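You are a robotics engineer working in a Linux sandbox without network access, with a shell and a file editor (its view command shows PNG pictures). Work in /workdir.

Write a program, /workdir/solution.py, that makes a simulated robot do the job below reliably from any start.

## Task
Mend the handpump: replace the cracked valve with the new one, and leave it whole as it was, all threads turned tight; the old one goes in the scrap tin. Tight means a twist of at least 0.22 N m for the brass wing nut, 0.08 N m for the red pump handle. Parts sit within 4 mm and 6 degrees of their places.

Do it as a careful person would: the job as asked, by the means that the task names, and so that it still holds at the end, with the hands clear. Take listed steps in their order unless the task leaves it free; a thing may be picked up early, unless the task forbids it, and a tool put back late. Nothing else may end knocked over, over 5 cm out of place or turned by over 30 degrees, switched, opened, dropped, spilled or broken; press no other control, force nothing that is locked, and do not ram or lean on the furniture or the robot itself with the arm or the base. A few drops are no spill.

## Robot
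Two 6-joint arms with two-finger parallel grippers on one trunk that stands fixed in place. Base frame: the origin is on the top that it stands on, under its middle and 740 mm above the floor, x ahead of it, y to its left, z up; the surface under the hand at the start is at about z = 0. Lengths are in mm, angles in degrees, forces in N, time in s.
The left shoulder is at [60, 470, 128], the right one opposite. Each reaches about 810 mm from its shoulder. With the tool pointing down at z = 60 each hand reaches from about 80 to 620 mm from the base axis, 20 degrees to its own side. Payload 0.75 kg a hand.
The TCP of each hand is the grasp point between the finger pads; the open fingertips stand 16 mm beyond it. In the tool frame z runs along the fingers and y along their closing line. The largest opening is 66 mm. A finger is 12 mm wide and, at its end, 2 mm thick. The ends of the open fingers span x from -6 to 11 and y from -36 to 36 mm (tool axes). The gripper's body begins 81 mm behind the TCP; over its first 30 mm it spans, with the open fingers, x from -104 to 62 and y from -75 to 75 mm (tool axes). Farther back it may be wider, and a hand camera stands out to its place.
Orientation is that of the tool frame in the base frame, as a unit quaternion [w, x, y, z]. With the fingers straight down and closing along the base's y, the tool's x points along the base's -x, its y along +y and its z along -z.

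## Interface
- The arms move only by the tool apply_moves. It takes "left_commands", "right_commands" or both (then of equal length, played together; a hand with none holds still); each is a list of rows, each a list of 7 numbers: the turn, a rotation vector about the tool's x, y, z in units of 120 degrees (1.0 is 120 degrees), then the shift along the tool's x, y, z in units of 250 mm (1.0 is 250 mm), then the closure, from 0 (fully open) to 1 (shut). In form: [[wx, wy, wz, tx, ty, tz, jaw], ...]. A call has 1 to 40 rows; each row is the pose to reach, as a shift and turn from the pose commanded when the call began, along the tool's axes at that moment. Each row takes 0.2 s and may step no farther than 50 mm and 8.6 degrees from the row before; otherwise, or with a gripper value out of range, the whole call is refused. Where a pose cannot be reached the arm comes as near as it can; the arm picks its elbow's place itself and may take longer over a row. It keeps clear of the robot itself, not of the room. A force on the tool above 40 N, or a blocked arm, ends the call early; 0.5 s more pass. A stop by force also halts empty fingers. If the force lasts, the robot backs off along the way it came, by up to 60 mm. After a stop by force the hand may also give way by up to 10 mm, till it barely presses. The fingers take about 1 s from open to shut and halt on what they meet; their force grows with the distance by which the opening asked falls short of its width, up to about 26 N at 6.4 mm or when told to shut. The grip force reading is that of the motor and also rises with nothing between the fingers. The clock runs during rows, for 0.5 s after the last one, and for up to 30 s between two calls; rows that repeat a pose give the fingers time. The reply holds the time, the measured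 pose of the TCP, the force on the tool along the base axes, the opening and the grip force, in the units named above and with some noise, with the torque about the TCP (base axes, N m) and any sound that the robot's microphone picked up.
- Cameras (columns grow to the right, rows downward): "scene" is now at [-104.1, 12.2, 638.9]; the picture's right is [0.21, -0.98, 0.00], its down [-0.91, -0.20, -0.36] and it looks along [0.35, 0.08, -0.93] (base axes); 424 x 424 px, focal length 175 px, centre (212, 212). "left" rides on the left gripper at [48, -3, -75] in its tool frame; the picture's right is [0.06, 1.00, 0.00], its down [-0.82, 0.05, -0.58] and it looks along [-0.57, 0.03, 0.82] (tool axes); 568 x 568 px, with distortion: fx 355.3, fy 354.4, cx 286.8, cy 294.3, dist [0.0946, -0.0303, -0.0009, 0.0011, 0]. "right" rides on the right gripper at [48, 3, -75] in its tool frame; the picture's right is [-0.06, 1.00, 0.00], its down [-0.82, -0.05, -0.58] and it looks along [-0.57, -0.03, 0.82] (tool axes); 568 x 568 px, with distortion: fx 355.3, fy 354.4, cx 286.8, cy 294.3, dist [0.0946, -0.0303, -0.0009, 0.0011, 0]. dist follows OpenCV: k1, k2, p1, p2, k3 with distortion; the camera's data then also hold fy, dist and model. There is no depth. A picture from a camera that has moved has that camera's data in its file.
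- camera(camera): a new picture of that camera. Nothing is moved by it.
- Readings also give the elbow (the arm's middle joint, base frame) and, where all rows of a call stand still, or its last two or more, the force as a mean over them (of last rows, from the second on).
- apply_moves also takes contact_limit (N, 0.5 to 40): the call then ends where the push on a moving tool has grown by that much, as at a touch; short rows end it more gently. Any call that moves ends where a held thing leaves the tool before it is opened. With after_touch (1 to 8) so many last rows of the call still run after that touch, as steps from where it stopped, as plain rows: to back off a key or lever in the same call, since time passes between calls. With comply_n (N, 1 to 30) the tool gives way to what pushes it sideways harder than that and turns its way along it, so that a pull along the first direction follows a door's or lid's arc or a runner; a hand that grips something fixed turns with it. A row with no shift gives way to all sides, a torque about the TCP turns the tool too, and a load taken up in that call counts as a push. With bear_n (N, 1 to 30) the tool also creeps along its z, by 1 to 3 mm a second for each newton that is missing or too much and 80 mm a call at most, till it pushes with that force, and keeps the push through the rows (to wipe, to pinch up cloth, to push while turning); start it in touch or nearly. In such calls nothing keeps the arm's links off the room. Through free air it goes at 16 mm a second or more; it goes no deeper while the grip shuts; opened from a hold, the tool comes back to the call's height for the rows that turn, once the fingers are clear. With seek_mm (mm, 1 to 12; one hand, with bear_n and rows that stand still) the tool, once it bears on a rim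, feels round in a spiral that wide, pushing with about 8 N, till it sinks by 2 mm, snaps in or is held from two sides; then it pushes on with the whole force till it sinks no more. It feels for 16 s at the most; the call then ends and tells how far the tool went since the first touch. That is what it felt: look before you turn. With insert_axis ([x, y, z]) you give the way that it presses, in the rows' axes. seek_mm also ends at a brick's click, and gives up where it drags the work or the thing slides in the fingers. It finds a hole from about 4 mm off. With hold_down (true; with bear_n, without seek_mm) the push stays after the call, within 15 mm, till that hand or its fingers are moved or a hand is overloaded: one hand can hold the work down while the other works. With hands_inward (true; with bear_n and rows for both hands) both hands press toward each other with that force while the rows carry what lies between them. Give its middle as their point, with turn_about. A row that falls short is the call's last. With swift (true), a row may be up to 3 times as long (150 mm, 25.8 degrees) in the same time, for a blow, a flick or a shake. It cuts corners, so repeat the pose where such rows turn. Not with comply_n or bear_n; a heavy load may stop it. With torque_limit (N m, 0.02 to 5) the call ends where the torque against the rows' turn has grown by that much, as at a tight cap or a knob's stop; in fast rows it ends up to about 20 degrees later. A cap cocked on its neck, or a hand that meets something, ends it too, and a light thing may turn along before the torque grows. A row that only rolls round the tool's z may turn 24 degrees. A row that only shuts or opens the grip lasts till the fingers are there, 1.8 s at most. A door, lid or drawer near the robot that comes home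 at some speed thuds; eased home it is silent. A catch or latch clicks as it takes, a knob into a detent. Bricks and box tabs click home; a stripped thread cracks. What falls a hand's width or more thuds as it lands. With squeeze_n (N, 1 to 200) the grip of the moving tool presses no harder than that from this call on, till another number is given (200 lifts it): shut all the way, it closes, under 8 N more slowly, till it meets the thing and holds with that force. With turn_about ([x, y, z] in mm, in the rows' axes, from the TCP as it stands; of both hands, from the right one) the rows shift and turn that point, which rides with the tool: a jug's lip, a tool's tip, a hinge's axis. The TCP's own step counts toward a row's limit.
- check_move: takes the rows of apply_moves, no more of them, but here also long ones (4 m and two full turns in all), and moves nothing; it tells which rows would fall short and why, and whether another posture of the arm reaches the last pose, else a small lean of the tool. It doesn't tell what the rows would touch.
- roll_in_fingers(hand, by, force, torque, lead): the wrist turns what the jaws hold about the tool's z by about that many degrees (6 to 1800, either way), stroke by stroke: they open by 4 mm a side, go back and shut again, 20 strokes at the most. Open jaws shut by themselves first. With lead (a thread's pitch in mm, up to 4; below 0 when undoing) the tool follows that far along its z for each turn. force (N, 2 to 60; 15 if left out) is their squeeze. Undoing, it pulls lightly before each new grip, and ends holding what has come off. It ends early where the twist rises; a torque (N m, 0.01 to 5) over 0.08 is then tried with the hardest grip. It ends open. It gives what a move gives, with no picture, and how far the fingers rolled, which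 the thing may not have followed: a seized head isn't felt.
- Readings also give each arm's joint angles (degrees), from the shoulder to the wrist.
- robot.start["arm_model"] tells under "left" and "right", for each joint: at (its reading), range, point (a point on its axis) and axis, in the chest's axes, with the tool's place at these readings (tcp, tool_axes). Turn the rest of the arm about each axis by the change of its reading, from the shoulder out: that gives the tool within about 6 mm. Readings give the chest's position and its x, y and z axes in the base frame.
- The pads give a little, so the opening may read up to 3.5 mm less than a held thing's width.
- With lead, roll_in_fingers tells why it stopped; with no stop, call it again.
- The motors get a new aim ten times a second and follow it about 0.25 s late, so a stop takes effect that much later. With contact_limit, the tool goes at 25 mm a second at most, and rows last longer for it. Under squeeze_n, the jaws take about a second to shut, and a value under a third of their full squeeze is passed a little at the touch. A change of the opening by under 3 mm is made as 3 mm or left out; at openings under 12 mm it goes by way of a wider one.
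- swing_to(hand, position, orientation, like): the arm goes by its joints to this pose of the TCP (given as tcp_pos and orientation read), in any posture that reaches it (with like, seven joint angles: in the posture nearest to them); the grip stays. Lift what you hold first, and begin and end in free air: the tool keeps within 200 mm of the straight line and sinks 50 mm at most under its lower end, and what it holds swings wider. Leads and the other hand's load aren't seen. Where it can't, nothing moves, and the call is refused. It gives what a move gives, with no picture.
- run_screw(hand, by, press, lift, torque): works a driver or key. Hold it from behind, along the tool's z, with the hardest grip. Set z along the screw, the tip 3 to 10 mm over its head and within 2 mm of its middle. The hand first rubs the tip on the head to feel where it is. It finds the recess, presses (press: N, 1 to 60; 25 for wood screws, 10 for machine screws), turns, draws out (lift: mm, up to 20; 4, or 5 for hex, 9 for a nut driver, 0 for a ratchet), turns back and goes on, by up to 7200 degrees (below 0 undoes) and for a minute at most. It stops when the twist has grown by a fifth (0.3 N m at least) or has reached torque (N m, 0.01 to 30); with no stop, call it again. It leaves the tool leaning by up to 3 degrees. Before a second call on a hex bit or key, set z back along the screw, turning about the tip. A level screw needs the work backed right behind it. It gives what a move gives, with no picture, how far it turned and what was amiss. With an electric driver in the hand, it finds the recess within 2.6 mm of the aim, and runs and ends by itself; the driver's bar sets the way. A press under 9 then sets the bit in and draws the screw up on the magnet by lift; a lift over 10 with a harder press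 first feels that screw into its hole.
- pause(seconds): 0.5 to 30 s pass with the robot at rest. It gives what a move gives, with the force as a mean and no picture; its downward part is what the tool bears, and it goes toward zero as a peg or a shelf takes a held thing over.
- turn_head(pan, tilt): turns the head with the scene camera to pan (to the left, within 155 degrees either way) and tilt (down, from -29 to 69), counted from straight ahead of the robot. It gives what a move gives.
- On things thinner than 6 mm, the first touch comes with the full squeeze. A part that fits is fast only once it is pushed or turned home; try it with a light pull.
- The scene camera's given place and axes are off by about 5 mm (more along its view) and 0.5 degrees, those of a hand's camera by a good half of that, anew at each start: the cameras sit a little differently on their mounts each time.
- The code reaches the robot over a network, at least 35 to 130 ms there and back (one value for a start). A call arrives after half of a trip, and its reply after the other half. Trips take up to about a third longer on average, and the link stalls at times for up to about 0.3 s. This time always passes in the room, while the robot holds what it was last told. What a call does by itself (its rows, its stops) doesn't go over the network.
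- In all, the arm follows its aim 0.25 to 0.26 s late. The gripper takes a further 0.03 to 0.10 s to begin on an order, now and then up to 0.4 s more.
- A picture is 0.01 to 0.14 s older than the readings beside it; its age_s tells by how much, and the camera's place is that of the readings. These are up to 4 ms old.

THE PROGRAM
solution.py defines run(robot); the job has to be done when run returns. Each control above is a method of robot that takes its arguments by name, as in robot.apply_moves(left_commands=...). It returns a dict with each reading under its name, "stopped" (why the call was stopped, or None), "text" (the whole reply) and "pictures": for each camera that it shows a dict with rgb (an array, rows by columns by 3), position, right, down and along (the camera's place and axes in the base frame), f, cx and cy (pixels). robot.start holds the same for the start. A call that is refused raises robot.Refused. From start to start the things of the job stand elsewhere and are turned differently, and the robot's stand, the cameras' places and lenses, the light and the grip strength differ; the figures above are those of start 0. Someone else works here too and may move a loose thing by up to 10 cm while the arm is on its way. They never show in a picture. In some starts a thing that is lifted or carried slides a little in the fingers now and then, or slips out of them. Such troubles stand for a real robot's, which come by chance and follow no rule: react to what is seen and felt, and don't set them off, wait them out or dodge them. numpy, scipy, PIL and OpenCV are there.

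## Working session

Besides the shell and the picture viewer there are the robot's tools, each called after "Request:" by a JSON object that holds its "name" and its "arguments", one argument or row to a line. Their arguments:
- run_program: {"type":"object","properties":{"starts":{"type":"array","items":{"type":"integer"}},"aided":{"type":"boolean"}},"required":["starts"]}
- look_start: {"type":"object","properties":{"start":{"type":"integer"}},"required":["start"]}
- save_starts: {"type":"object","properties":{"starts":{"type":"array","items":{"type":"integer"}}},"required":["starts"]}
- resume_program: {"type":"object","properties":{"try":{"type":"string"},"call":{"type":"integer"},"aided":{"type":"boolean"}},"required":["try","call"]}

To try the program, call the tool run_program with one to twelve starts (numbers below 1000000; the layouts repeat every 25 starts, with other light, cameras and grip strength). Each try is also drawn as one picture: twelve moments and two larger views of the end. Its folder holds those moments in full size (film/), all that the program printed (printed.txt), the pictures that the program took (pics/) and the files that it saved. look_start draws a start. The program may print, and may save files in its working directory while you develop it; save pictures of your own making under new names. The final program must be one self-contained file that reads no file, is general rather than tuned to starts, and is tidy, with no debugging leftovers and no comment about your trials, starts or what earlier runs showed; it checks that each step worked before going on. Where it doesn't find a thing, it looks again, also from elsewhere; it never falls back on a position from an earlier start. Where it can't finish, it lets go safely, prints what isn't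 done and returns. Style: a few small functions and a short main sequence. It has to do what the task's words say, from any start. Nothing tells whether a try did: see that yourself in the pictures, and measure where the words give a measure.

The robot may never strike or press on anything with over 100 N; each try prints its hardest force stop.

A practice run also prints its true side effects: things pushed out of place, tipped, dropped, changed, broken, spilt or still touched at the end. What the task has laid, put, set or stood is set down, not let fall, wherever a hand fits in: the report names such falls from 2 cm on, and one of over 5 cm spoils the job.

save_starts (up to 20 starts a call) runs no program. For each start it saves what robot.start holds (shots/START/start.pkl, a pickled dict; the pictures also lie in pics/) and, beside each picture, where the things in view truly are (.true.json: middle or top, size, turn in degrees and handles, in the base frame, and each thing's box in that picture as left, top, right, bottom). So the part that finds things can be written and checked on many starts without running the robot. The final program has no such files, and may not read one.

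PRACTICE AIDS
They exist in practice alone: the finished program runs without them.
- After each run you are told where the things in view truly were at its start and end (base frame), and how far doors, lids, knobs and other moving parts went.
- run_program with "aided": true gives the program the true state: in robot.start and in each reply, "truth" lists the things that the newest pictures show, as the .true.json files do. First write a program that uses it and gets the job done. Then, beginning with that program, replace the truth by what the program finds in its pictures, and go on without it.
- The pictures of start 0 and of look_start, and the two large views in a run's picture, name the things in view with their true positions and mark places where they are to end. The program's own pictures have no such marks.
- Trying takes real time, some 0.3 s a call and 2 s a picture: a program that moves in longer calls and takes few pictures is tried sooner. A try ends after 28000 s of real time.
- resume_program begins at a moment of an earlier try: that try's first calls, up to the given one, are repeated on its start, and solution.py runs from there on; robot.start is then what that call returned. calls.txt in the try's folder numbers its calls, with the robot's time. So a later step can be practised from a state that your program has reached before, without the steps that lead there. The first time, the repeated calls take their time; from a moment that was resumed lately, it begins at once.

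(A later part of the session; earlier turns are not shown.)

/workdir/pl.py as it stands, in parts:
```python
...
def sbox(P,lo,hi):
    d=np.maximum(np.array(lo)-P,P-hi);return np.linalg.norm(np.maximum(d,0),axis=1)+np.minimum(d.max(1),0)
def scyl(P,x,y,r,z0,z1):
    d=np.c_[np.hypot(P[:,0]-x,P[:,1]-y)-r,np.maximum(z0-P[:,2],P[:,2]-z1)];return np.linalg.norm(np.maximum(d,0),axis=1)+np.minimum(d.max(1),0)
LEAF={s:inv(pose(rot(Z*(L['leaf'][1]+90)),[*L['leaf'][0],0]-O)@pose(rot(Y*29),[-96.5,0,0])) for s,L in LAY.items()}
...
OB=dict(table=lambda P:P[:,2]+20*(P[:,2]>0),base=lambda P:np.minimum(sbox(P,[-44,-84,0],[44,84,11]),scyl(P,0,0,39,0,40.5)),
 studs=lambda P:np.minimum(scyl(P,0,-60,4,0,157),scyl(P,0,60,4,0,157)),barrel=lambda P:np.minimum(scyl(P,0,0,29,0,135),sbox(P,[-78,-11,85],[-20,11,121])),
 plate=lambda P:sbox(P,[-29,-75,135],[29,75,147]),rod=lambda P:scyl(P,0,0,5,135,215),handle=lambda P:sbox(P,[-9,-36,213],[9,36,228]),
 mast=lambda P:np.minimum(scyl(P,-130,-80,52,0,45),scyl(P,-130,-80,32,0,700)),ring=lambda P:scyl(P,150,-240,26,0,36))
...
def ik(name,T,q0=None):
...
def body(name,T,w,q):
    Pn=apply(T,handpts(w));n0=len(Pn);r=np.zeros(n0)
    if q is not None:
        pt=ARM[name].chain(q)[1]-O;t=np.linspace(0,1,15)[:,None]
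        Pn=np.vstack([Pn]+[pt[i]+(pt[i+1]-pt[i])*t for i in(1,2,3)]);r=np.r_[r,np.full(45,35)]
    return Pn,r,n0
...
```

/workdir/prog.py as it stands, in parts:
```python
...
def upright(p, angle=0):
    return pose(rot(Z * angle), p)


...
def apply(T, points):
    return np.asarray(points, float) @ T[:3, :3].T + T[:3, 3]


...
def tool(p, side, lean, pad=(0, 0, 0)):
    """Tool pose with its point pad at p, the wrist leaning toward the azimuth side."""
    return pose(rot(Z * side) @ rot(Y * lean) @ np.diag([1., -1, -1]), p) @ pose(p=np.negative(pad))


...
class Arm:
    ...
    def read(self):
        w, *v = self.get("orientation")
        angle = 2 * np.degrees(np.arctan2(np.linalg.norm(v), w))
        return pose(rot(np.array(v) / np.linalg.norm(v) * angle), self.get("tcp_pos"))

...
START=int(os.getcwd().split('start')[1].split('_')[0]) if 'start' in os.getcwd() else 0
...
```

```bash
cd /workdir
cat > t_w.py <<'E'
from pl import *
def cl(name,side,lean,tip,w=52,z=147):
    y=60 if name=='left' else -60
    T=tool([0,y,z+15.5],side,lean,(3,0,8)) if tip else tool([0,y,z+10.5],side,lean,(3.5,0,11))
    q,m=ik(name,T)
    if q is None: return 'x'
    Pn,r,n0=body(name,T,w,q);own=Pn[:n0]
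    hub=np.minimum(OB['rod'](own),scyl(own,0,0,9,201,214)).min()
    h=[OB['handle'](apply(upright([0,0,0],a),own)).min() for a in(-25,0,25)]
    lf=min((sbox(apply(LEAF[s],Pn),[0,-210,0],[40,210,303])-r).min() for s in LEAF)
    return 'rod%3.0f h%3.0f%3.0f%3.0f pl%2.0f lf%3.0f q%3.0f/%3.0f'%(hub,*h,OB['plate'](own).min(),lf,q[0],q[4])
for name,sides in(('left',(-20,-10,2,50,95,102)),('right',(-86,-80,-30,8,20,30))):
    for side in sides:
        print(name[0],'%4d'%side,' | '.join(cl(name,side,lean,(name=='right')==(side>-40) ) for lean in(48,56,62,68)))
E
python3 t_w.py
```

```text
l  -20 rod -1 h -6 -7 -7 pl 3 lf 20 q 61/109 | rod -1 h -0 -0 -2 pl 4 lf -2 q 59/114 | rod  2 h  4  6  3 pl 4 lf-20 q 58/118 | rod  6 h  9 12 10 pl 4 lf-20 q 58/121
l  -10 rod  3 h  3  1 -4 pl 3 lf 13 q 58/104 | rod  7 h  9  8  0 pl 4 lf-11 q 56/109 | rod 10 h 14 14  6 pl 4 lf-20 q 55/112 | rod 14 h 20 20 12 pl 4 lf-28 q 54/115
l    2 rod 12 h 13  9  2 pl 3 lf 13 q 55/ 97 | rod 17 h 20 17  6 pl 4 lf-12 q 53/101 | rod 20 h 25 22 11 pl 4 lf-26 q 52/104 | rod 21 h 30 27 17 pl 4 lf-44 q 51/107
l   50 rod 35 h 41 29 26 pl 3 lf 48 q 51/ 65 | rod 35 h 46 35 32 pl 4 lf 37 q 48/ 67 | rod 36 h 49 38 36 pl 4 lf 23 q 45/ 70 | rod 36 h 52 42 39 pl 4 lf  7 q 43/ 74
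l   95 rod 52 h 41 41 45 pl 3 lf 90 q 72/ 21 | rod 52 h 46 46 49 pl 4 lf 86 q 71/ 14 | rod 52 h 49 49 52 pl 4 lf 82 q 70/ 14 | rod 52 h 52 52 54 pl 4 lf 79 q 69/ 20
l  102 rod 48 h 39 39 47 pl 3 lf 92 q 78/ 19 | rod 48 h 44 44 51 pl 4 lf 92 q 78/  7 | rod 49 h 47 47 54 pl 4 lf 92 q 78/ -3 | rod 49 h 50 50 56 pl 4 lf 90 q 78/-14
r  -86 rod 52 h 42 42 44 pl 3 lf108 q-104/120 | rod 52 h 47 46 49 pl 4 lf108 q-104/113 | rod 52 h 50 49 52 pl 4 lf108 q-105/107 | rod 53 h 52 52 54 pl 4 lf108 q-106/101
r  -80 rod 49 h 40 40 46 pl 3 lf108 q 74/ 28 | rod 49 h 45 45 50 pl 4 lf107 q 73/ 24 | rod 50 h 48 48 53 pl 4 lf107 q 72/ 25 | rod 50 h 50 50 56 pl 4 lf106 q 71/ 30
r  -30 rod 27 h 13 18 31 pl 6 lf 55 q 64/ 77 | rod 27 h 18 24 36 pl 6 lf 45 q 62/ 78 | rod 27 h 22 28 39 pl 7 lf 38 q 60/ 80 | rod 27 h 26 31 42 pl 7 lf 33 q 59/ 82
r    8 rod  3 h -4 -0  3 pl 6 lf 25 q 67/114 | rod  7 h -1  7  9 pl 6 lf -2 q 65/117 | rod 10 h  3 12 13 pl 7 lf-17 q 64/119 | rod 13 h  9 17 18 pl 7 lf-31 q 63/121
r   20 x | x | x | x
r   30 x | x | x | x
```

```bash
cd /workdir && ./lg 31 0 "VARIANT|found|take|grip|place|TROUBLE|GAVE|SOUND" 175 n0 | sed -E 's/ left nut//; s/ c[0-9]+ / /; s/F\[[^]]*\]//; s/M\[[^]]*\]//; s/grip ([0-9.]+) \[[^]]*\]/grip \1/; s/ z \[.*//; s/\.[0-9]+//g; s/\. / /g; s/ +/ /g' | head -75
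```

```text
399 take left 9 0 p[3 135 20] side 18 lean 48
413 grip 16 p[3 136 19] side 18 lean 48 w16/26 T[nut [-1, 133, 12] yaw -161
429 VARIANT 5
431 found ([43 204 -0] yaw 34 t0) T[nut [45, 205, 12] yaw -146 t0
431 take left 19 0 p[47 207 20] side 34 lean 48
445 grip 16 p[49 206 21] side 34 lean 48 w16/25 T[nut [46, 203, 12] ya
462 VARIANT 5
465 found ([49 198 -0] yaw 177 t0) T[nut [51, 198, 12] yaw 179 t0
465 take left 19 0 p[55 198 20] side -2 lean 48
478 grip 16 p[53 198 19] side -2 lean 48 w16/25 T[nut [51, 197, 12] yaw 
495 VARIANT 11
499 found ([46 190 -0] yaw 157 t0) T[nut [47, 191, 12] yaw 157 t0
499 take left 8 0 p[47 194 23 ] side 67 lean 48
511 grip 38 p[46 194 22] side 68 lean 48 w38/25 T[nut [47, 191, 12] yaw 15
529 VARIANT 11
532 found ([46 191 -0 ] yaw 50 t0) T[nut [48, 191, 12] yaw 51 t0
532 take left 19 0 p[50 195 20] side 50 lean 48
543 grip 16 p[47 193 20] side 52 lean 49 w16/26 T[nut [47, 191, 12] yaw
560 VARIANT 1
561 found ([42 212 -0 ] yaw 50 t0) T[nut [44, 212, 12] yaw 49 t0
561 take left 19 0 p[45 217 20] side 50 lean 48
573 grip 16 p[45 216 22 ] side 52 lean 48 w16/26 T[nut [43, 212, 12] yaw 
591 VARIANT 1
592 found ([38 214 -0 ] yaw 59 t0) T[nut [40, 214, 12] yaw 59 t0
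592 take left 8 52 p[36 215 25] side -180 lean 0
606 grip 38 p[37 217 25] side 99 lean 0 w38/26 T[nut [40, 215, 12] yaw 59.
606 place 12 ([20 210 0.] yaw 60 t0) p[17 211 25] side 99 lean 0
624 take left 9 52 p[17 211 25] side -180 lean 0
639 grip 38 p[19 211 25] side -146 lean 0 w38/26 T[nut [21, 210, 12] ya
639 place 12 ([20 210 0.] yaw 60 t0) p[18 210 25] side -146 lean 0
659 take left 9 52 p[19 209 25] side -180 lean 0
677 grip 38 p[18 208 25] side 118 lean 0 w38/26 T[nut [21, 206, 12] yaw 60
677 place 12 ([20 210 0.] yaw 60 t0) p[17 211 25] side 118 lean 0
696 take left 9 52 p[16 210 25] side -180 lean 0
714 grip 38 p[15 211 26 ] side -50 lean 0 w38/25 T[nut [19, 209, 12] yaw
714 place 12 ([20 210 0.] yaw 60 t0) p[16 212 25] side -50 lean 0
732 take left 9 52 p[17 211 25] side -180 lean 0
748 grip 38 p[17 211 24] side 4 lean 0 w38/25 T[nut [20, 209, 12] yaw 6
748 place 12 ([20 210 0.] yaw 60 t0) p[17 211 24] side 4 lean 0
769 take left 9 52 p[15 210 25] side -180 lean 0
785 grip 38 p[15 210 25] side -167 lean 0 w38/26 T[nut [18, 208, 12] yaw 
785 place 12 ([20 210 0.] yaw 60 t0) p[16 211 25 ] side -167 lean 0
806 take left 9 52 p[19 209 25] side -180 lean 0
822 grip 38 p[19 212 25] side 13 lean 0 w38/26 T[nut [23, 208, 12] yaw 60 t
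822 place 12 ([20 210 0.] yaw 60 t0) p[16 212 25] side 12 lean 0
842 take left 9 52 p[18 209 25] side -180 lean 0
858 grip 38 p[17 209 25] side 161 lean 0 w38/25 T[nut [21, 207, 12] yaw 
858 place 12 ([20 210 0.] yaw 60 t0) p[16 211 25] side 161 lean 0
876 take left 9 52 p[19 212 25] side -180 lean 0
894 grip 38 p[18 212 25] side 115 lean 0 w38/26 T[nut [22, 210, 12] yaw 
894 place 12 ([20 210 0.] yaw 60 t0) p[17 211 25] side 114 lean 0
914 take left 9 52 p[16 211 25] side -180 lean 0
932 grip 38 p[16 211 24] side 47 lean 0 w38/26 T[nut [20, 209, 12] yaw 
932 place 12 ([20 210 0.] yaw 60 t0) p[17 211 24] side 47 lean 0
951 take left 9 52 p[19 209 25] side -180 lean 0
966 grip 38 p[20 211 25] side -159 lean 0 w38/26 T[nut [23, 209, 12] y
966 place 12 ([20 210 0.] yaw 60 t0) p[17 211 24] side -158 lean 0
987 take left 9 52 p[19 209 25] side -180 lean 0
1003 grip 38 p[19 210 25] side -122 lean 0 w38/25 T[nut [23, 208, 12] ya
1003 place 12 ([20 210 0.] yaw 60 t0) p[17 211 25] side -121 lean 0
1022 TROUBLE the could not be gripped p[16 211 54] side -68 lean 0 w51/0
1022 take left 9 52 p[17 210 25] side -180 lean 0
1039 grip 38 p[19 210 25] side -167 lean 0 w38/25 T[nut [21, 208, 12] yaw
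1039 place 12 ([20 210 0.] yaw 60 t0) p[18 210 25] side -167 lean 0
1059 take left 9 52 p[18 212 25] side -180 lean 0
1077 grip 38 p[17 213 24] side -11 lean 0 w38/25 T[nut [22, 210, 12] yaw
1077 place 12 ([20 210 0.] yaw 60 t0) p[15 212 24] side -11 lean 0
1095 take left 9 52 p[16 209 25] side -180 lean 0
1112 grip 38 p[17 209 25] side -125 lean 0 w38/25 T[nut [20, 207, 12] y
1112 place 12 ([20 210 0.] yaw 60 t0) p[18 211 25 ] side -125 lean 0
1133 take left 9 52 p[17 207 25] side -180 lean 0
1150 grip 38 p[17 209 24] side -51 lean 0 w38/25 T[nut [21, 206, 12] y
1150 place 12 ([20 210 0.] yaw 60 t0) p[16 211 24] side -51 lean 0
1168 take left 9 52 p[17 210 25] side -180 lean 0
1183 grip 38 p[17 211 25] side 3 lean 0 w38/25 T[nut [20, 208, 12] yaw 6
```

```bash
cd /workdir && for a in "13 n0" "9 b0"; do set -- $a; ./lg 31 $1 "VARIANT|found|take|grip|place|TROUBLE|GAVE|SOUND|STOP" 195 $2 | sed -E 's/ right nut//; s/ c[0-9]+ / /; s/F\[[^]]*\]//; s/M\[[^]]*\]//; s/grip (barrel )?([0-9.]+) \[[^]]*\]/grip \2/; s/ z \[.*//; s/\.[0-9]+//g; s/\. / /g; s/ +/ /g' | head -48; echo; done
```

```text
504 take right 8 0 p[300 -252 22] side -92 lean 48
518 grip 38 p[300 -252 21] side -92 lean 48 w39/29 T[nut [302, -247, 12] yaw 178 t0
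532 VARIANT 11
535 found ([281 -245 9 ] yaw 85 t90) T[nut [285, -233, 9] yaw -178 t90
535 take right 6 74 p[283 -221 14 ] side 85 lean 42
541 STOP right hand out of reach, approached as far as the arm can p[248 -307 259] side 80 lean 31 w51/0 
550 grip 28 p[283 -220 13] side 93 lean 42 w0/23 T[nut [342, -272, 9] yaw -137 t90
551 take right 4 74 p[283 -221 14] side 92 lean 42
563 STOP right hand out of reach, approached as far as the arm can p[269 -247 200] side 91 lean 38 w52/0 
563 TROUBLE the right arm was held up p[269 -247 200] side 91 lean 38 w52/0
563 take right 2 74 p[283 -221 14] side 92 lean 42
566 STOP right hand out of reach, approached as far as the arm can p[269 -249 203] side 91 lean 37 w52/0 
567 STOP right hand out of reach, approached as far as the arm can p[269 -250 206] side 92 lean 37 w52/0 
574 STOP right hand out of reach, approached as far as the arm can p[272 -261 229] side 92 lean 35 w52/0 
577 found ([346 -283 9] yaw 128 t90) T[nut [342, -272, 9] yaw -137 t90
577 take right 6 74 p[331 -264 14] side 128 lean 42
593 grip 28 p[331 -262 12] side 131 lean 42 w37/30 T[nut [344, -271, 9] yaw -140 t90
593 place 12 ([300 -250 0.] yaw -0 t0) p[297 -255 25 ] side -112 lean 47
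615 STOP 1 (right hand): the held thing left the tool p[298 -254 20] side -112 lean 48 w16/30 T[nut [302, -248, 12] yaw -88 t0
619 take right 18 0 p[301 -255 19] side -88 lean 48
635 grip 16 p[299 -257 18] side -88 lean 48 w16/30 T[nut [301, -248, 12] yaw -88 t0
652 VARIANT 11
654 found ([246 -374 0 ] yaw 121 t0) T[nut [249, -373, 12] yaw -58 t0
654 take right 18 0 p[249 -379 20] side -59 lean 48
666 grip 16 p[249 -379 18] side -59 lean 48 w16/29 T[nut [249, -373, 12] yaw -58 t0
681 VARIANT 1
687 found ([279 -274 0 ] yaw 80 t0) T[nut [282, -273, 12] yaw -100 t0
687 take right 18 0 p[278 -279 20] side -100 lean 48
699 grip 16 p[279 -278 20] side -102 lean 48 w16/29 T[nut [282, -273, 12] yaw -100 t0
709 SOUND heard thud
709 STOP 6 (right hand): the held thing left the tool p[238 -359 165] side 84 lean 5 w0/21 T[nut [234, -324, 12] yaw 79 t0
r=_follow(s,path,*a,**k);PATHS.append((s.name,NOW['n'],s.get('grip_width'),np.array(path),s.here(),s.joints(),s.get('force'),s.solve(s.command,s.joints()),s.way.copy(),s.weight(s.joints()),r));re

901 take barrel left 10 0 p[-0 -0 134] side 55 lean 21
911 grip 57 p[0 -0 135] side 53 lean 21 w57/33 T[barrel [-24, 0, 85] yaw -90 t0
936 found barrel ([132 -136 28] yaw 128 t89) T[barrel [148, -191, 22] yaw 41 t90
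936 take barrel left -20 137 p[160 -168 37] side 131 lean 46
956 grip 57 p[162 -170 36] side 133 lean 45 w56/33 T[barrel [148, -191, 22] yaw 41 t90
956 place barrel -6 ([215 -130 29.] yaw 150 t90) p[252 -151 37] side 150 lean 45
983 take barrel right 2 26 p[259 -158 35] side -31 lean 45
1004 grip 57 p[258 -161 35] side -33 lean 45 w56/32 T[barrel [248, -181, 22] yaw 61 t90
1004 place barrel 12 ([215 -130 0.] yaw 60 t0) p[209 -125 49] side 135 lean 45
1025 TROUBLE no hand can get at the barrel p[0 250 306] side 57 lean 10 w65/0
1048 take barrel left 19 0 p[218 -135 100] side 113 lean 21
1062 grip 57 p[220 -131 101] side 112 lean 21 w57/32 T[barrel [214, -156, 50] yaw -13 t1
1083 found barrel ([110 -105 -0] yaw 61 t0) T[barrel [97, -128, 50] yaw -29 t0
1083 take barrel left 20 0 p[110 -106 99] side 116 lean 21
1097 grip 57 p[109 -107 99] side 116 lean 21 w57/33 T[barrel [97, -128, 50] yaw -29 t0
1109 STOP left hand out of reach, approached as far as the arm can p[98 -98 105] side 110 lean 51 w57/32 T[barrel [89, -134, 62] yaw -32 t
1117 found barrel ([115 -152 28] yaw 111 t90) T[barrel [110, -208, 22] yaw 21 t90
1117 take barrel right -8 26 p[132 -198 36] side -69 lean 45
1135 grip 57 p[132 -199 37] side -69 lean 45 w55/32 T[barrel [111, -208, 22] yaw 21 t90
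1135 place barrel 12 ([215 -130 0.] yaw 60 t0) p[209 -124 49] side 135 lean 45
1160 TROUBLE no hand can get at the barrel p[-8 255 304] side 62 lean 13 w65/0
1183 take barrel left 19 0 p[220 -135 99] side 118 lean 21
1190 TROUBLE the left arm was held up p[212 -143 165] side 115 lean 26 w65/0
1190 take barrel left 17 0 p[220 -135 99] side 118 lean 21
1196 TROUBLE the left arm was held up p[211 -144 166] side 115 lean 26 w65/0
1196 take barrel left 15 0 p[220 -135 99] side 118 lean 21
1203 TROUBLE the left arm was held up p[211 -143 165] side 115 lean 25 w65/0
1203 take barrel left 13 0 p[220 -135 99] side 118 lean 21
1209 TROUBLE the left arm was held up p[212 -145 166] side 115 lean 25 w65/0
1209 take barrel left 11 0 p[220 -135 99] side 118 lean 21
1215 TROUBLE the left arm was held up p[212 -144 165] side 116 lean 26 w65/0
1215 GAVE UP the left arm was held up
1221 found barrel ([223 -133 -0] yaw 76 t0) T[barrel [216, -157, 50] yaw -14 t0
1221 take barrel left 9 0 p[224 -133 99] side 131 lean 21
1227 TROUBLE the left arm was held up p[214 -142 165] side 126 lean 25 w65/0
1227 take barrel left 7 0 p[224 -133 99] side 131 lean 21
1233 TROUBLE the left arm was held up p[212 -143 165] side 126 lean 25 w65/0
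1233 take barrel left 5 0 p[224 -133 99] side 131 lean 21
1240 TROUBLE the left arm was held up p[215 -142 164] side 126 lean 25 w65/0
1240 take barrel left 3 0 p[224 -133 99] side 131 lean 21
1246 TROUBLE the left arm was held up p[213 -142 164] side 127 lean 25 w65/0
1246 take barrel left 1 0 p[224 -133 99] side 131 lean 21
1253 TROUBLE the left arm was held up p[214 -143 165] side 126 lean 25 w65/0
1253 take barrel left -0 0 p[224 -133 99] side 131 lean 21
1260 TROUBLE the left arm was held up p[213 -144 165 ] side 126 lean 25 w65/0
1260 GAVE UP the left arm was held up
1265 found barrel ([224 -132 -0] yaw 76 t0) T[barrel [216, -157, 50] yaw -14 t0
1265 take barrel left -2 0 p[224 -133 99] side 131 lean 21
```

```bash
cd /workdir; ls; wc -l src/*
```

```text
__pycache__
bak
build.py
core.py
core_old.py
d0.py
dev.py
dr
dry.py
dv.py
ed.py
ev.py
lg
old
parts.py
pics
pl.py
plan1.py
plan2.py
plan3.py
plan4.py
plan5.py
prog.py
runs
s1.py
s2.py
s3.py
s4.py
s5.py
s6.py
s7.py
see.py
shapefit.py
sheet.py
shots
solution.py
src
st.py
start0
t2.py
t5.py
t6.py
t7.py
t8.py
t_cl.py
t_cl2.py
t_find.py
t_find2.py
t_plan.py
t_sc.py
t_w.py
t_z.py
t_z2.py
v
vis.py
world.py
x0.py
x1.py
x2.py
x4.py
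x5.py
x6.py
x7.py
  109 src/a_geometry.py
   83 src/b_shapes.py
  143 src/c_pictures.py
  237 src/d_arm.py
   97 src/e_parts.py
  158 src/f_looking.py
  203 src/g_handling.py
  146 src/h_nuts.py
  168 src/i_job.py
   61 src/z_dev.py
 1405 total
```

```bash
cd /workdir; cat src/h_nuts.py src/i_job.py
```

```text
# ---------------------------------------------------------------- the wing nuts

SIDES = {"left": (2, 95), "right": (-80, 8)}  # between which each hand can turn the nut on its side
TIGHT = .48  # N m as read, which includes the wrist's own friction
UP, DOWN = 1, -1


def back(T, by):
    return T @ pose(p=-Z * by)


def see_nut(arm, nut):
    """Measure a nut on its stud and the gap between it and the plate; tells whether it is there."""
    picture, stud = arm.picture(), nut.seat[:2, 3]
    T = locate(picture, nut, upright([*stud, nut.pose[2, 3]], yaw(nut.pose)), (.5, .5, 15, 1, 1, 3))
    if T is None or np.linalg.norm(T[:2, 3] - stud) > 5:
        return False
    plate = picture.fit(PLATE_SEAT, PLATE, (1, 1, 1, 2, 2, 1), [(T, NUT), (HOME, BASE), (PISTON_SEAT, PISTON[1:2])])[0]
    nut.pose, nut.gap = upright([*stud, T[2, 3]], yaw(T)), (inv(plate) @ T)[2, 3] - 12
    note("gap", nut.gap)  # dev
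    return True


def on_stud(arm, bench, nut):
    """Go and see whether a nut that should be on its stud is there; if not, find it."""
    if not nut.over_seat(nut.pose):
        return False
    make_way(arm, bench)
    arm.rise()
    arm.grip(nut.opening)
    arm.travel(back(tool(nut.seat[:3, 3] + Z * 25, np.mean(SIDES[arm.name]), 48), 42))
    if see_nut(arm, nut):
        return True
    find(arm, bench, nut)
    if nut.over_seat(nut.pose):
        raise Trouble(f"the {nut.name} cannot be made out on its stud")
    return False


def best_side(arm, nut, way):
    """The side from which a nut can be turned farthest. The fingers may stand a little askew, least on the wing tips."""
    first = SIDES[arm.name][way == DOWN]
    askew = 5 if nut_hold(first - yaw(nut.pose)).width > 30 else 12
    return first + way * max((way * (yaw(nut.pose) - first) + askew) % 90 - askew, 0)


def face_nut(arm, nut, way):
    """Bring the open hand before a nut, ready to turn it this way; gives the angle by which it can."""
    for _ in range(5):
        side = best_side(arm, nut, way)
        arm.move(back(arm.here(), 10), back(nut.pose @ nut_hold(side - yaw(nut.pose)).pose, 10), deg=8)
        if see_nut(arm, nut) and abs(best_side(arm, nut, way) - side) < 6:
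            return SIDES[arm.name][way == UP] - best_side(arm, nut, way)
    raise Trouble(f"the {nut.name} is not to be seen on its stud")


def turn_nut(arm, angle, step, press=0, **options):
    start, stud = arm.here(), arm.load.seat[:3, 3]
    angles = np.linspace(0, angle, int(abs(angle) / step) + 2)[1:]
    return arm.follow([shift(turn(start, a, stud), Z * (PITCH * a / 360 - press)) for a in angles], **options)


def comes_off(arm):
    """Pull lightly on the gripped part."""
    start = arm.here()
    for up in (8, 16):
        arm.move(shift(start, Z * up), mm=4)
        note("pull", up, arm.here()[2, 3] - start[2, 3], S(arm), tru("nut", start[:3, 3]))  # dev
        if arm.here()[2, 3] - start[2, 3] < (up - 5) / 2:
            arm.move(shift(start, -Z), mm=4)
            return False
    return True


def comes_tight(arm, angle):
    """Turn the gripped nut down by angle, and from where it resists in small steps; tells whether it is tight."""
    end = yaw(arm.here()) + angle
    if turn_nut(arm, angle, 8 if arm.load.gap > 1.2 else 2, torque_limit=.15):
        start = arm.here()
        for more in np.arange(0, wrap(end - yaw(start)) - 6, -1.5):
            arm.follow([turn(start, more, arm.load.seat[:3, 3])])
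            note("  tighten", more, yaw(arm.here()) - yaw(start), S(arm), tru("nut", start[:3, 3]))  # dev
            if arm.get("torque")[2] > TIGHT:
                arm.move(arm.here())
                return True
    return False


def stroke(arm, nut, way, angle):
    """Grip the nut before the hand and turn it. Tells whether it came tight, or came off and stays in the hand."""
    hold = nut_hold(SIDES[arm.name][way == UP] - angle - yaw(nut.pose))
    if not close_on(arm, nut, hold, 10 * (nut.pose @ hold.pose)[:3, 2]):
        return False
    done = False
    with suppress(Slipped):
        if way == DOWN:
            done = comes_tight(arm, angle)
        else:
            turn_nut(arm, angle, 8)
            if nut.pose[2, 3] > STUD_TOP - 4 and comes_off(arm):
                return True
    note("turned", S(arm))  # dev
    let_go(arm)
    return done


def unscrew(arm, nut):
    """Undo a nut; the hand ends holding it, clear of the handle."""
    for _ in range(60):
        if stroke(arm, nut, UP, face_nut(arm, nut, UP)):
            return arm.move(back(turn(arm.here(), -45, nut.seat[:3, 3]), 20), mm=8)
    raise Trouble(f"the {nut.name} does not come off")


def start_nut(arm, bench, nut):
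    """Set a nut on its stud and turn it till the thread holds it."""
    first, last = SIDES[arm.name]
    take(arm, bench, nut)
    goal = shift(facing(arm, [nut.seat[:2, 3]], [last - 4])[0], Z * (STUD_TOP + 3))
    bring(arm, shift(turn(goal, -45, goal[:3, 3]), Z * 10 + 15 * heading(np.mean(SIDES[arm.name]))))
    arm.move(shift(goal, Z * 5) @ inv(arm.held), mm=8)
    for _ in range(5):
        line_up(arm, goal, arm)
        stands = lower(arm, STUD_TOP - 5)
        note("on stud", P(stands), tru("nut", stands[:3, 3]))  # dev
        if stands[2, 3] < STUD_TOP - 1:
            turn_nut(arm, first - last + 4, 4, press=4)
            if not comes_off(arm):
                return let_go(arm)
        arm.move(shift(arm.here(), Z * 5), shift(goal, Z * 5) @ inv(arm.held), mm=8)
    raise Trouble(f"the {nut.name} does not take the thread")


def screw_down(arm, nut, gap=-np.inf):
    """Turn a nut till it is tight or only this gap is left. Tells whether it got there, or stuck between two grips."""
    short = 0
    for _ in range(60):
        angle = face_nut(arm, nut, DOWN)
        short = short + 1 if angle > -30 else 0
        there = nut.gap < gap and angle < -60 or stroke(arm, nut, DOWN, angle) and nut.gap < 2
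        if there or short == 4:
            arm.move(back(arm.here(), 10), back(tool(nut.pose[:3, 3] + Z * 22, np.mean(SIDES[arm.name]), 48), 22))
            return there
    raise Trouble(f"the {nut.name} does not go down its stud")


# ---------------------------------------------------------------- the job

# Where things are put aside, and the sides that the wrist may lean toward there.
NUT_PLACES = {"left": ([(x, y) for y in (135, 165, 200, 240) for x in (0, -30, 35, -65, -100)], range(0, 101, 20)),
              "right": ([(300, -250), (320, -150), (330, -470)], (-90, -70))}
PISTON_PLACES = [(270, -380), (330, -320)], (-65,)
BARREL_PLACES = [(45, -150), (60, -170), (100, -160)], (20, 10, 0, 40)
BETWEEN_HANDS = [(195, -158), (215, -130)], (145, 135)


def remove_nut(arm, bench):
    nut = bench.nuts[arm.name]
    if on_stud(arm, bench, nut):
        unscrew(arm, nut)
    put_aside(arm, bench, nut, *NUT_PLACES[arm.name])


def scrap(arm, bench):
    """Set the cracked valve down in the tin."""
    valve, tin = bench.old, bench.tin
    for _ in range(5):
        if not arm.load and np.all(np.abs((inv(tin.pose) @ valve.pose)[:3, 3]) < [35, 35, 25]):
            return
        take(arm, bench, valve, knob_holds(42))
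        expected = tin.pose[:3, 3]
        place = best_place(arm, bench, facing(arm, [(*expected[:2], 4)], range(-90, 41, 10)))
        bring(arm, shift(place, Z * 70))
        if not see(arm, tin, [(arm.here() @ arm.held, VALVE)]):
            find(arm, bench, tin)
        elif np.linalg.norm(tin.pose[:3, 3] - expected) < 15:
            set_down(arm, bench, place)
    raise Trouble("the cracked valve does not get into the tin")


def fit_valve(arm, bench):
    take(arm, bench, bench.new)
    seat = facing(arm, [VALVE_SEAT[:3, 3]], [0])[0]
    bring(arm, shift(seat, Z * 25))
    insert(arm, seat, COLLAR_TOP, arm)
    leave_seated(arm, arm)


def fit_barrel(arm, bench, eye):
    take(arm, bench, bench.barrel)
    bring(arm, shift(BARREL_SEAT, Z * 20))
    eye.travel(eye.view(Z * 45, -60, 25, 230))
    insert(arm, BARREL_SEAT, COLLAR_TOP, eye)
    leave_seated(arm, eye)


def fit_piston(arm, bench, eye):
    """Lower the piston into the barrel. The plate rides on its head till it lies on the barrel, over the studs."""
    take(arm, bench, bench.piston)
    hover = facing(arm, [Z * (STUD_TOP + 12)], [-65])[0]
    bring(arm, hover)
    eye.travel(eye.view(Z * 165, 70, 15, 250))
    piston, held = arm.load, arm.held
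    arm.load, arm.held = bench.plate, held @ upright(Z * HEAD, -yaw(hover))
    try:
        insert(arm, PLATE_SEAT, STUD_TOP + 3, eye)
    finally:
        arm.load, arm.held = piston, held
    lower(arm, PISTON_SEAT[2, 3])
    leave_seated(arm, eye)


def square_handle(arm, bench):
    """The handle swivels freely: fingers that shut on it turn it back over the studs."""
    piston, hold = bench.piston, handle_hold(90)
    arm.rise()
    arm.grip(piston.opening)
    for _ in range(4):
        arm.travel(shift(PISTON_SEAT @ hold.pose, Z * 30))
        if see(arm, piston) and abs(wrap(yaw(piston.pose), 180)) < 2.5:
            return
        piston.pose = PISTON_SEAT
        if close_on(arm, piston, hold, -Z * 15):
            let_go(arm)
    raise Trouble("the handle does not stay straight")


def fit_nut(arm, bench):
    """Stop just short of the plate: a nut that is tightened alone tips it."""
    nut = bench.nuts[arm.name]
    if not on_stud(arm, bench, nut):
        start_nut(arm, bench, nut)
    screw_down(arm, nut, .75)


def tighten(arm, bench, other):
    """Where the nut meets the plate at an angle at which no grip bites, rock the plate a little with both nuts."""
    nut = bench.nuts[arm.name]
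    if not on_stud(arm, bench, nut):
        raise Trouble(f"the {nut.name} has left its stud")
    if not screw_down(arm, nut):
        for hand, way in ((arm, UP), (other, DOWN)):
            its_nut = bench.nuts[hand.name]
            if on_stud(hand, bench, its_nut):
                stroke(hand, its_nut, way, face_nut(hand, its_nut, way))
        raise Trouble(f"the {nut.name} does not come tight")


def plan(left, right, bench):
    """The steps of the job: what each is called, its function, its arm and the function's other arguments."""
    return [("take off the left wing nut", remove_nut, left),
            ("take off the right wing nut", remove_nut, right),
            ("turn the handle straight", square_handle, left),
            ("lift out the piston and the plate", put_aside, right, bench.piston, *PISTON_PLACES),
            ("lift off the barrel", put_aside, left, bench.barrel, *BARREL_PLACES),
            ("take out the cracked valve", put_aside, left, bench.old, *BETWEEN_HANDS),
            ("put the cracked valve in the tin", scrap, right),
            ("fit the new valve", fit_valve, left),
            ("fit the barrel", fit_barrel, left, right),
            ("fit the piston and the plate", fit_piston, right, left),
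            ("turn the handle clear of the studs", square_handle, left),
            ("screw on the left wing nut", fit_nut, left),
            ("screw on the right wing nut", fit_nut, right),
            ("tighten the right wing nut", tighten, right, left),
            ("tighten the left wing nut", tighten, left, right),
            ("leave the handle as it was", square_handle, left)]


def empty_hands(bench):
    """After a trouble: find what has slipped, leave what is fast, and set down what is loose."""
    for arm in bench.arms:
        part = arm.load
        if part:
            make_way(arm, bench)
            if arm.has_lost():
                let_go(arm)
                find(arm, bench, part)
            elif comes_off(arm):
                put(arm, bench, free_places(bench, part))
            else:
                let_go(arm)


def persist(bench, step, arm, *arguments):
    """Do a step; after a trouble, take it up again from how things stand."""
    for tries_left in range(5, -1, -1):
        try:
            empty_hands(bench)
            make_way(arm, bench)
            return step(arm, bench, *arguments)
        except Trouble as trouble:
            note("TROUBLE", trouble, S(arm))  # dev
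            if not tries_left:
                raise


def run(robot):
    arms, bench, to_do = (Arm(robot, "left"), Arm(robot, "right")), None, [("mend the pump",)]
    try:
        bench = survey(*arms)
        to_do = plan(*arms, bench)
        while to_do:
            checkpoint(str(16 - len(to_do)), *arms, bench)  # dev
            persist(bench, *to_do[0][1:])
            to_do.pop(0)
    except (Trouble, robot.Refused) as trouble:
        print(f"Stopped: {trouble}. Not done: {', '.join(step[0] for step in to_do)}.")
        note("GAVE UP", traceback.format_exc())  # dev
        with suppress(Trouble, robot.Refused):
            bench and empty_hands(bench)
    for arm in sorted(arms, key=lambda arm: -arm.here()[2, 3]):
        with suppress(Trouble, robot.Refused):
            rest(arm)
```

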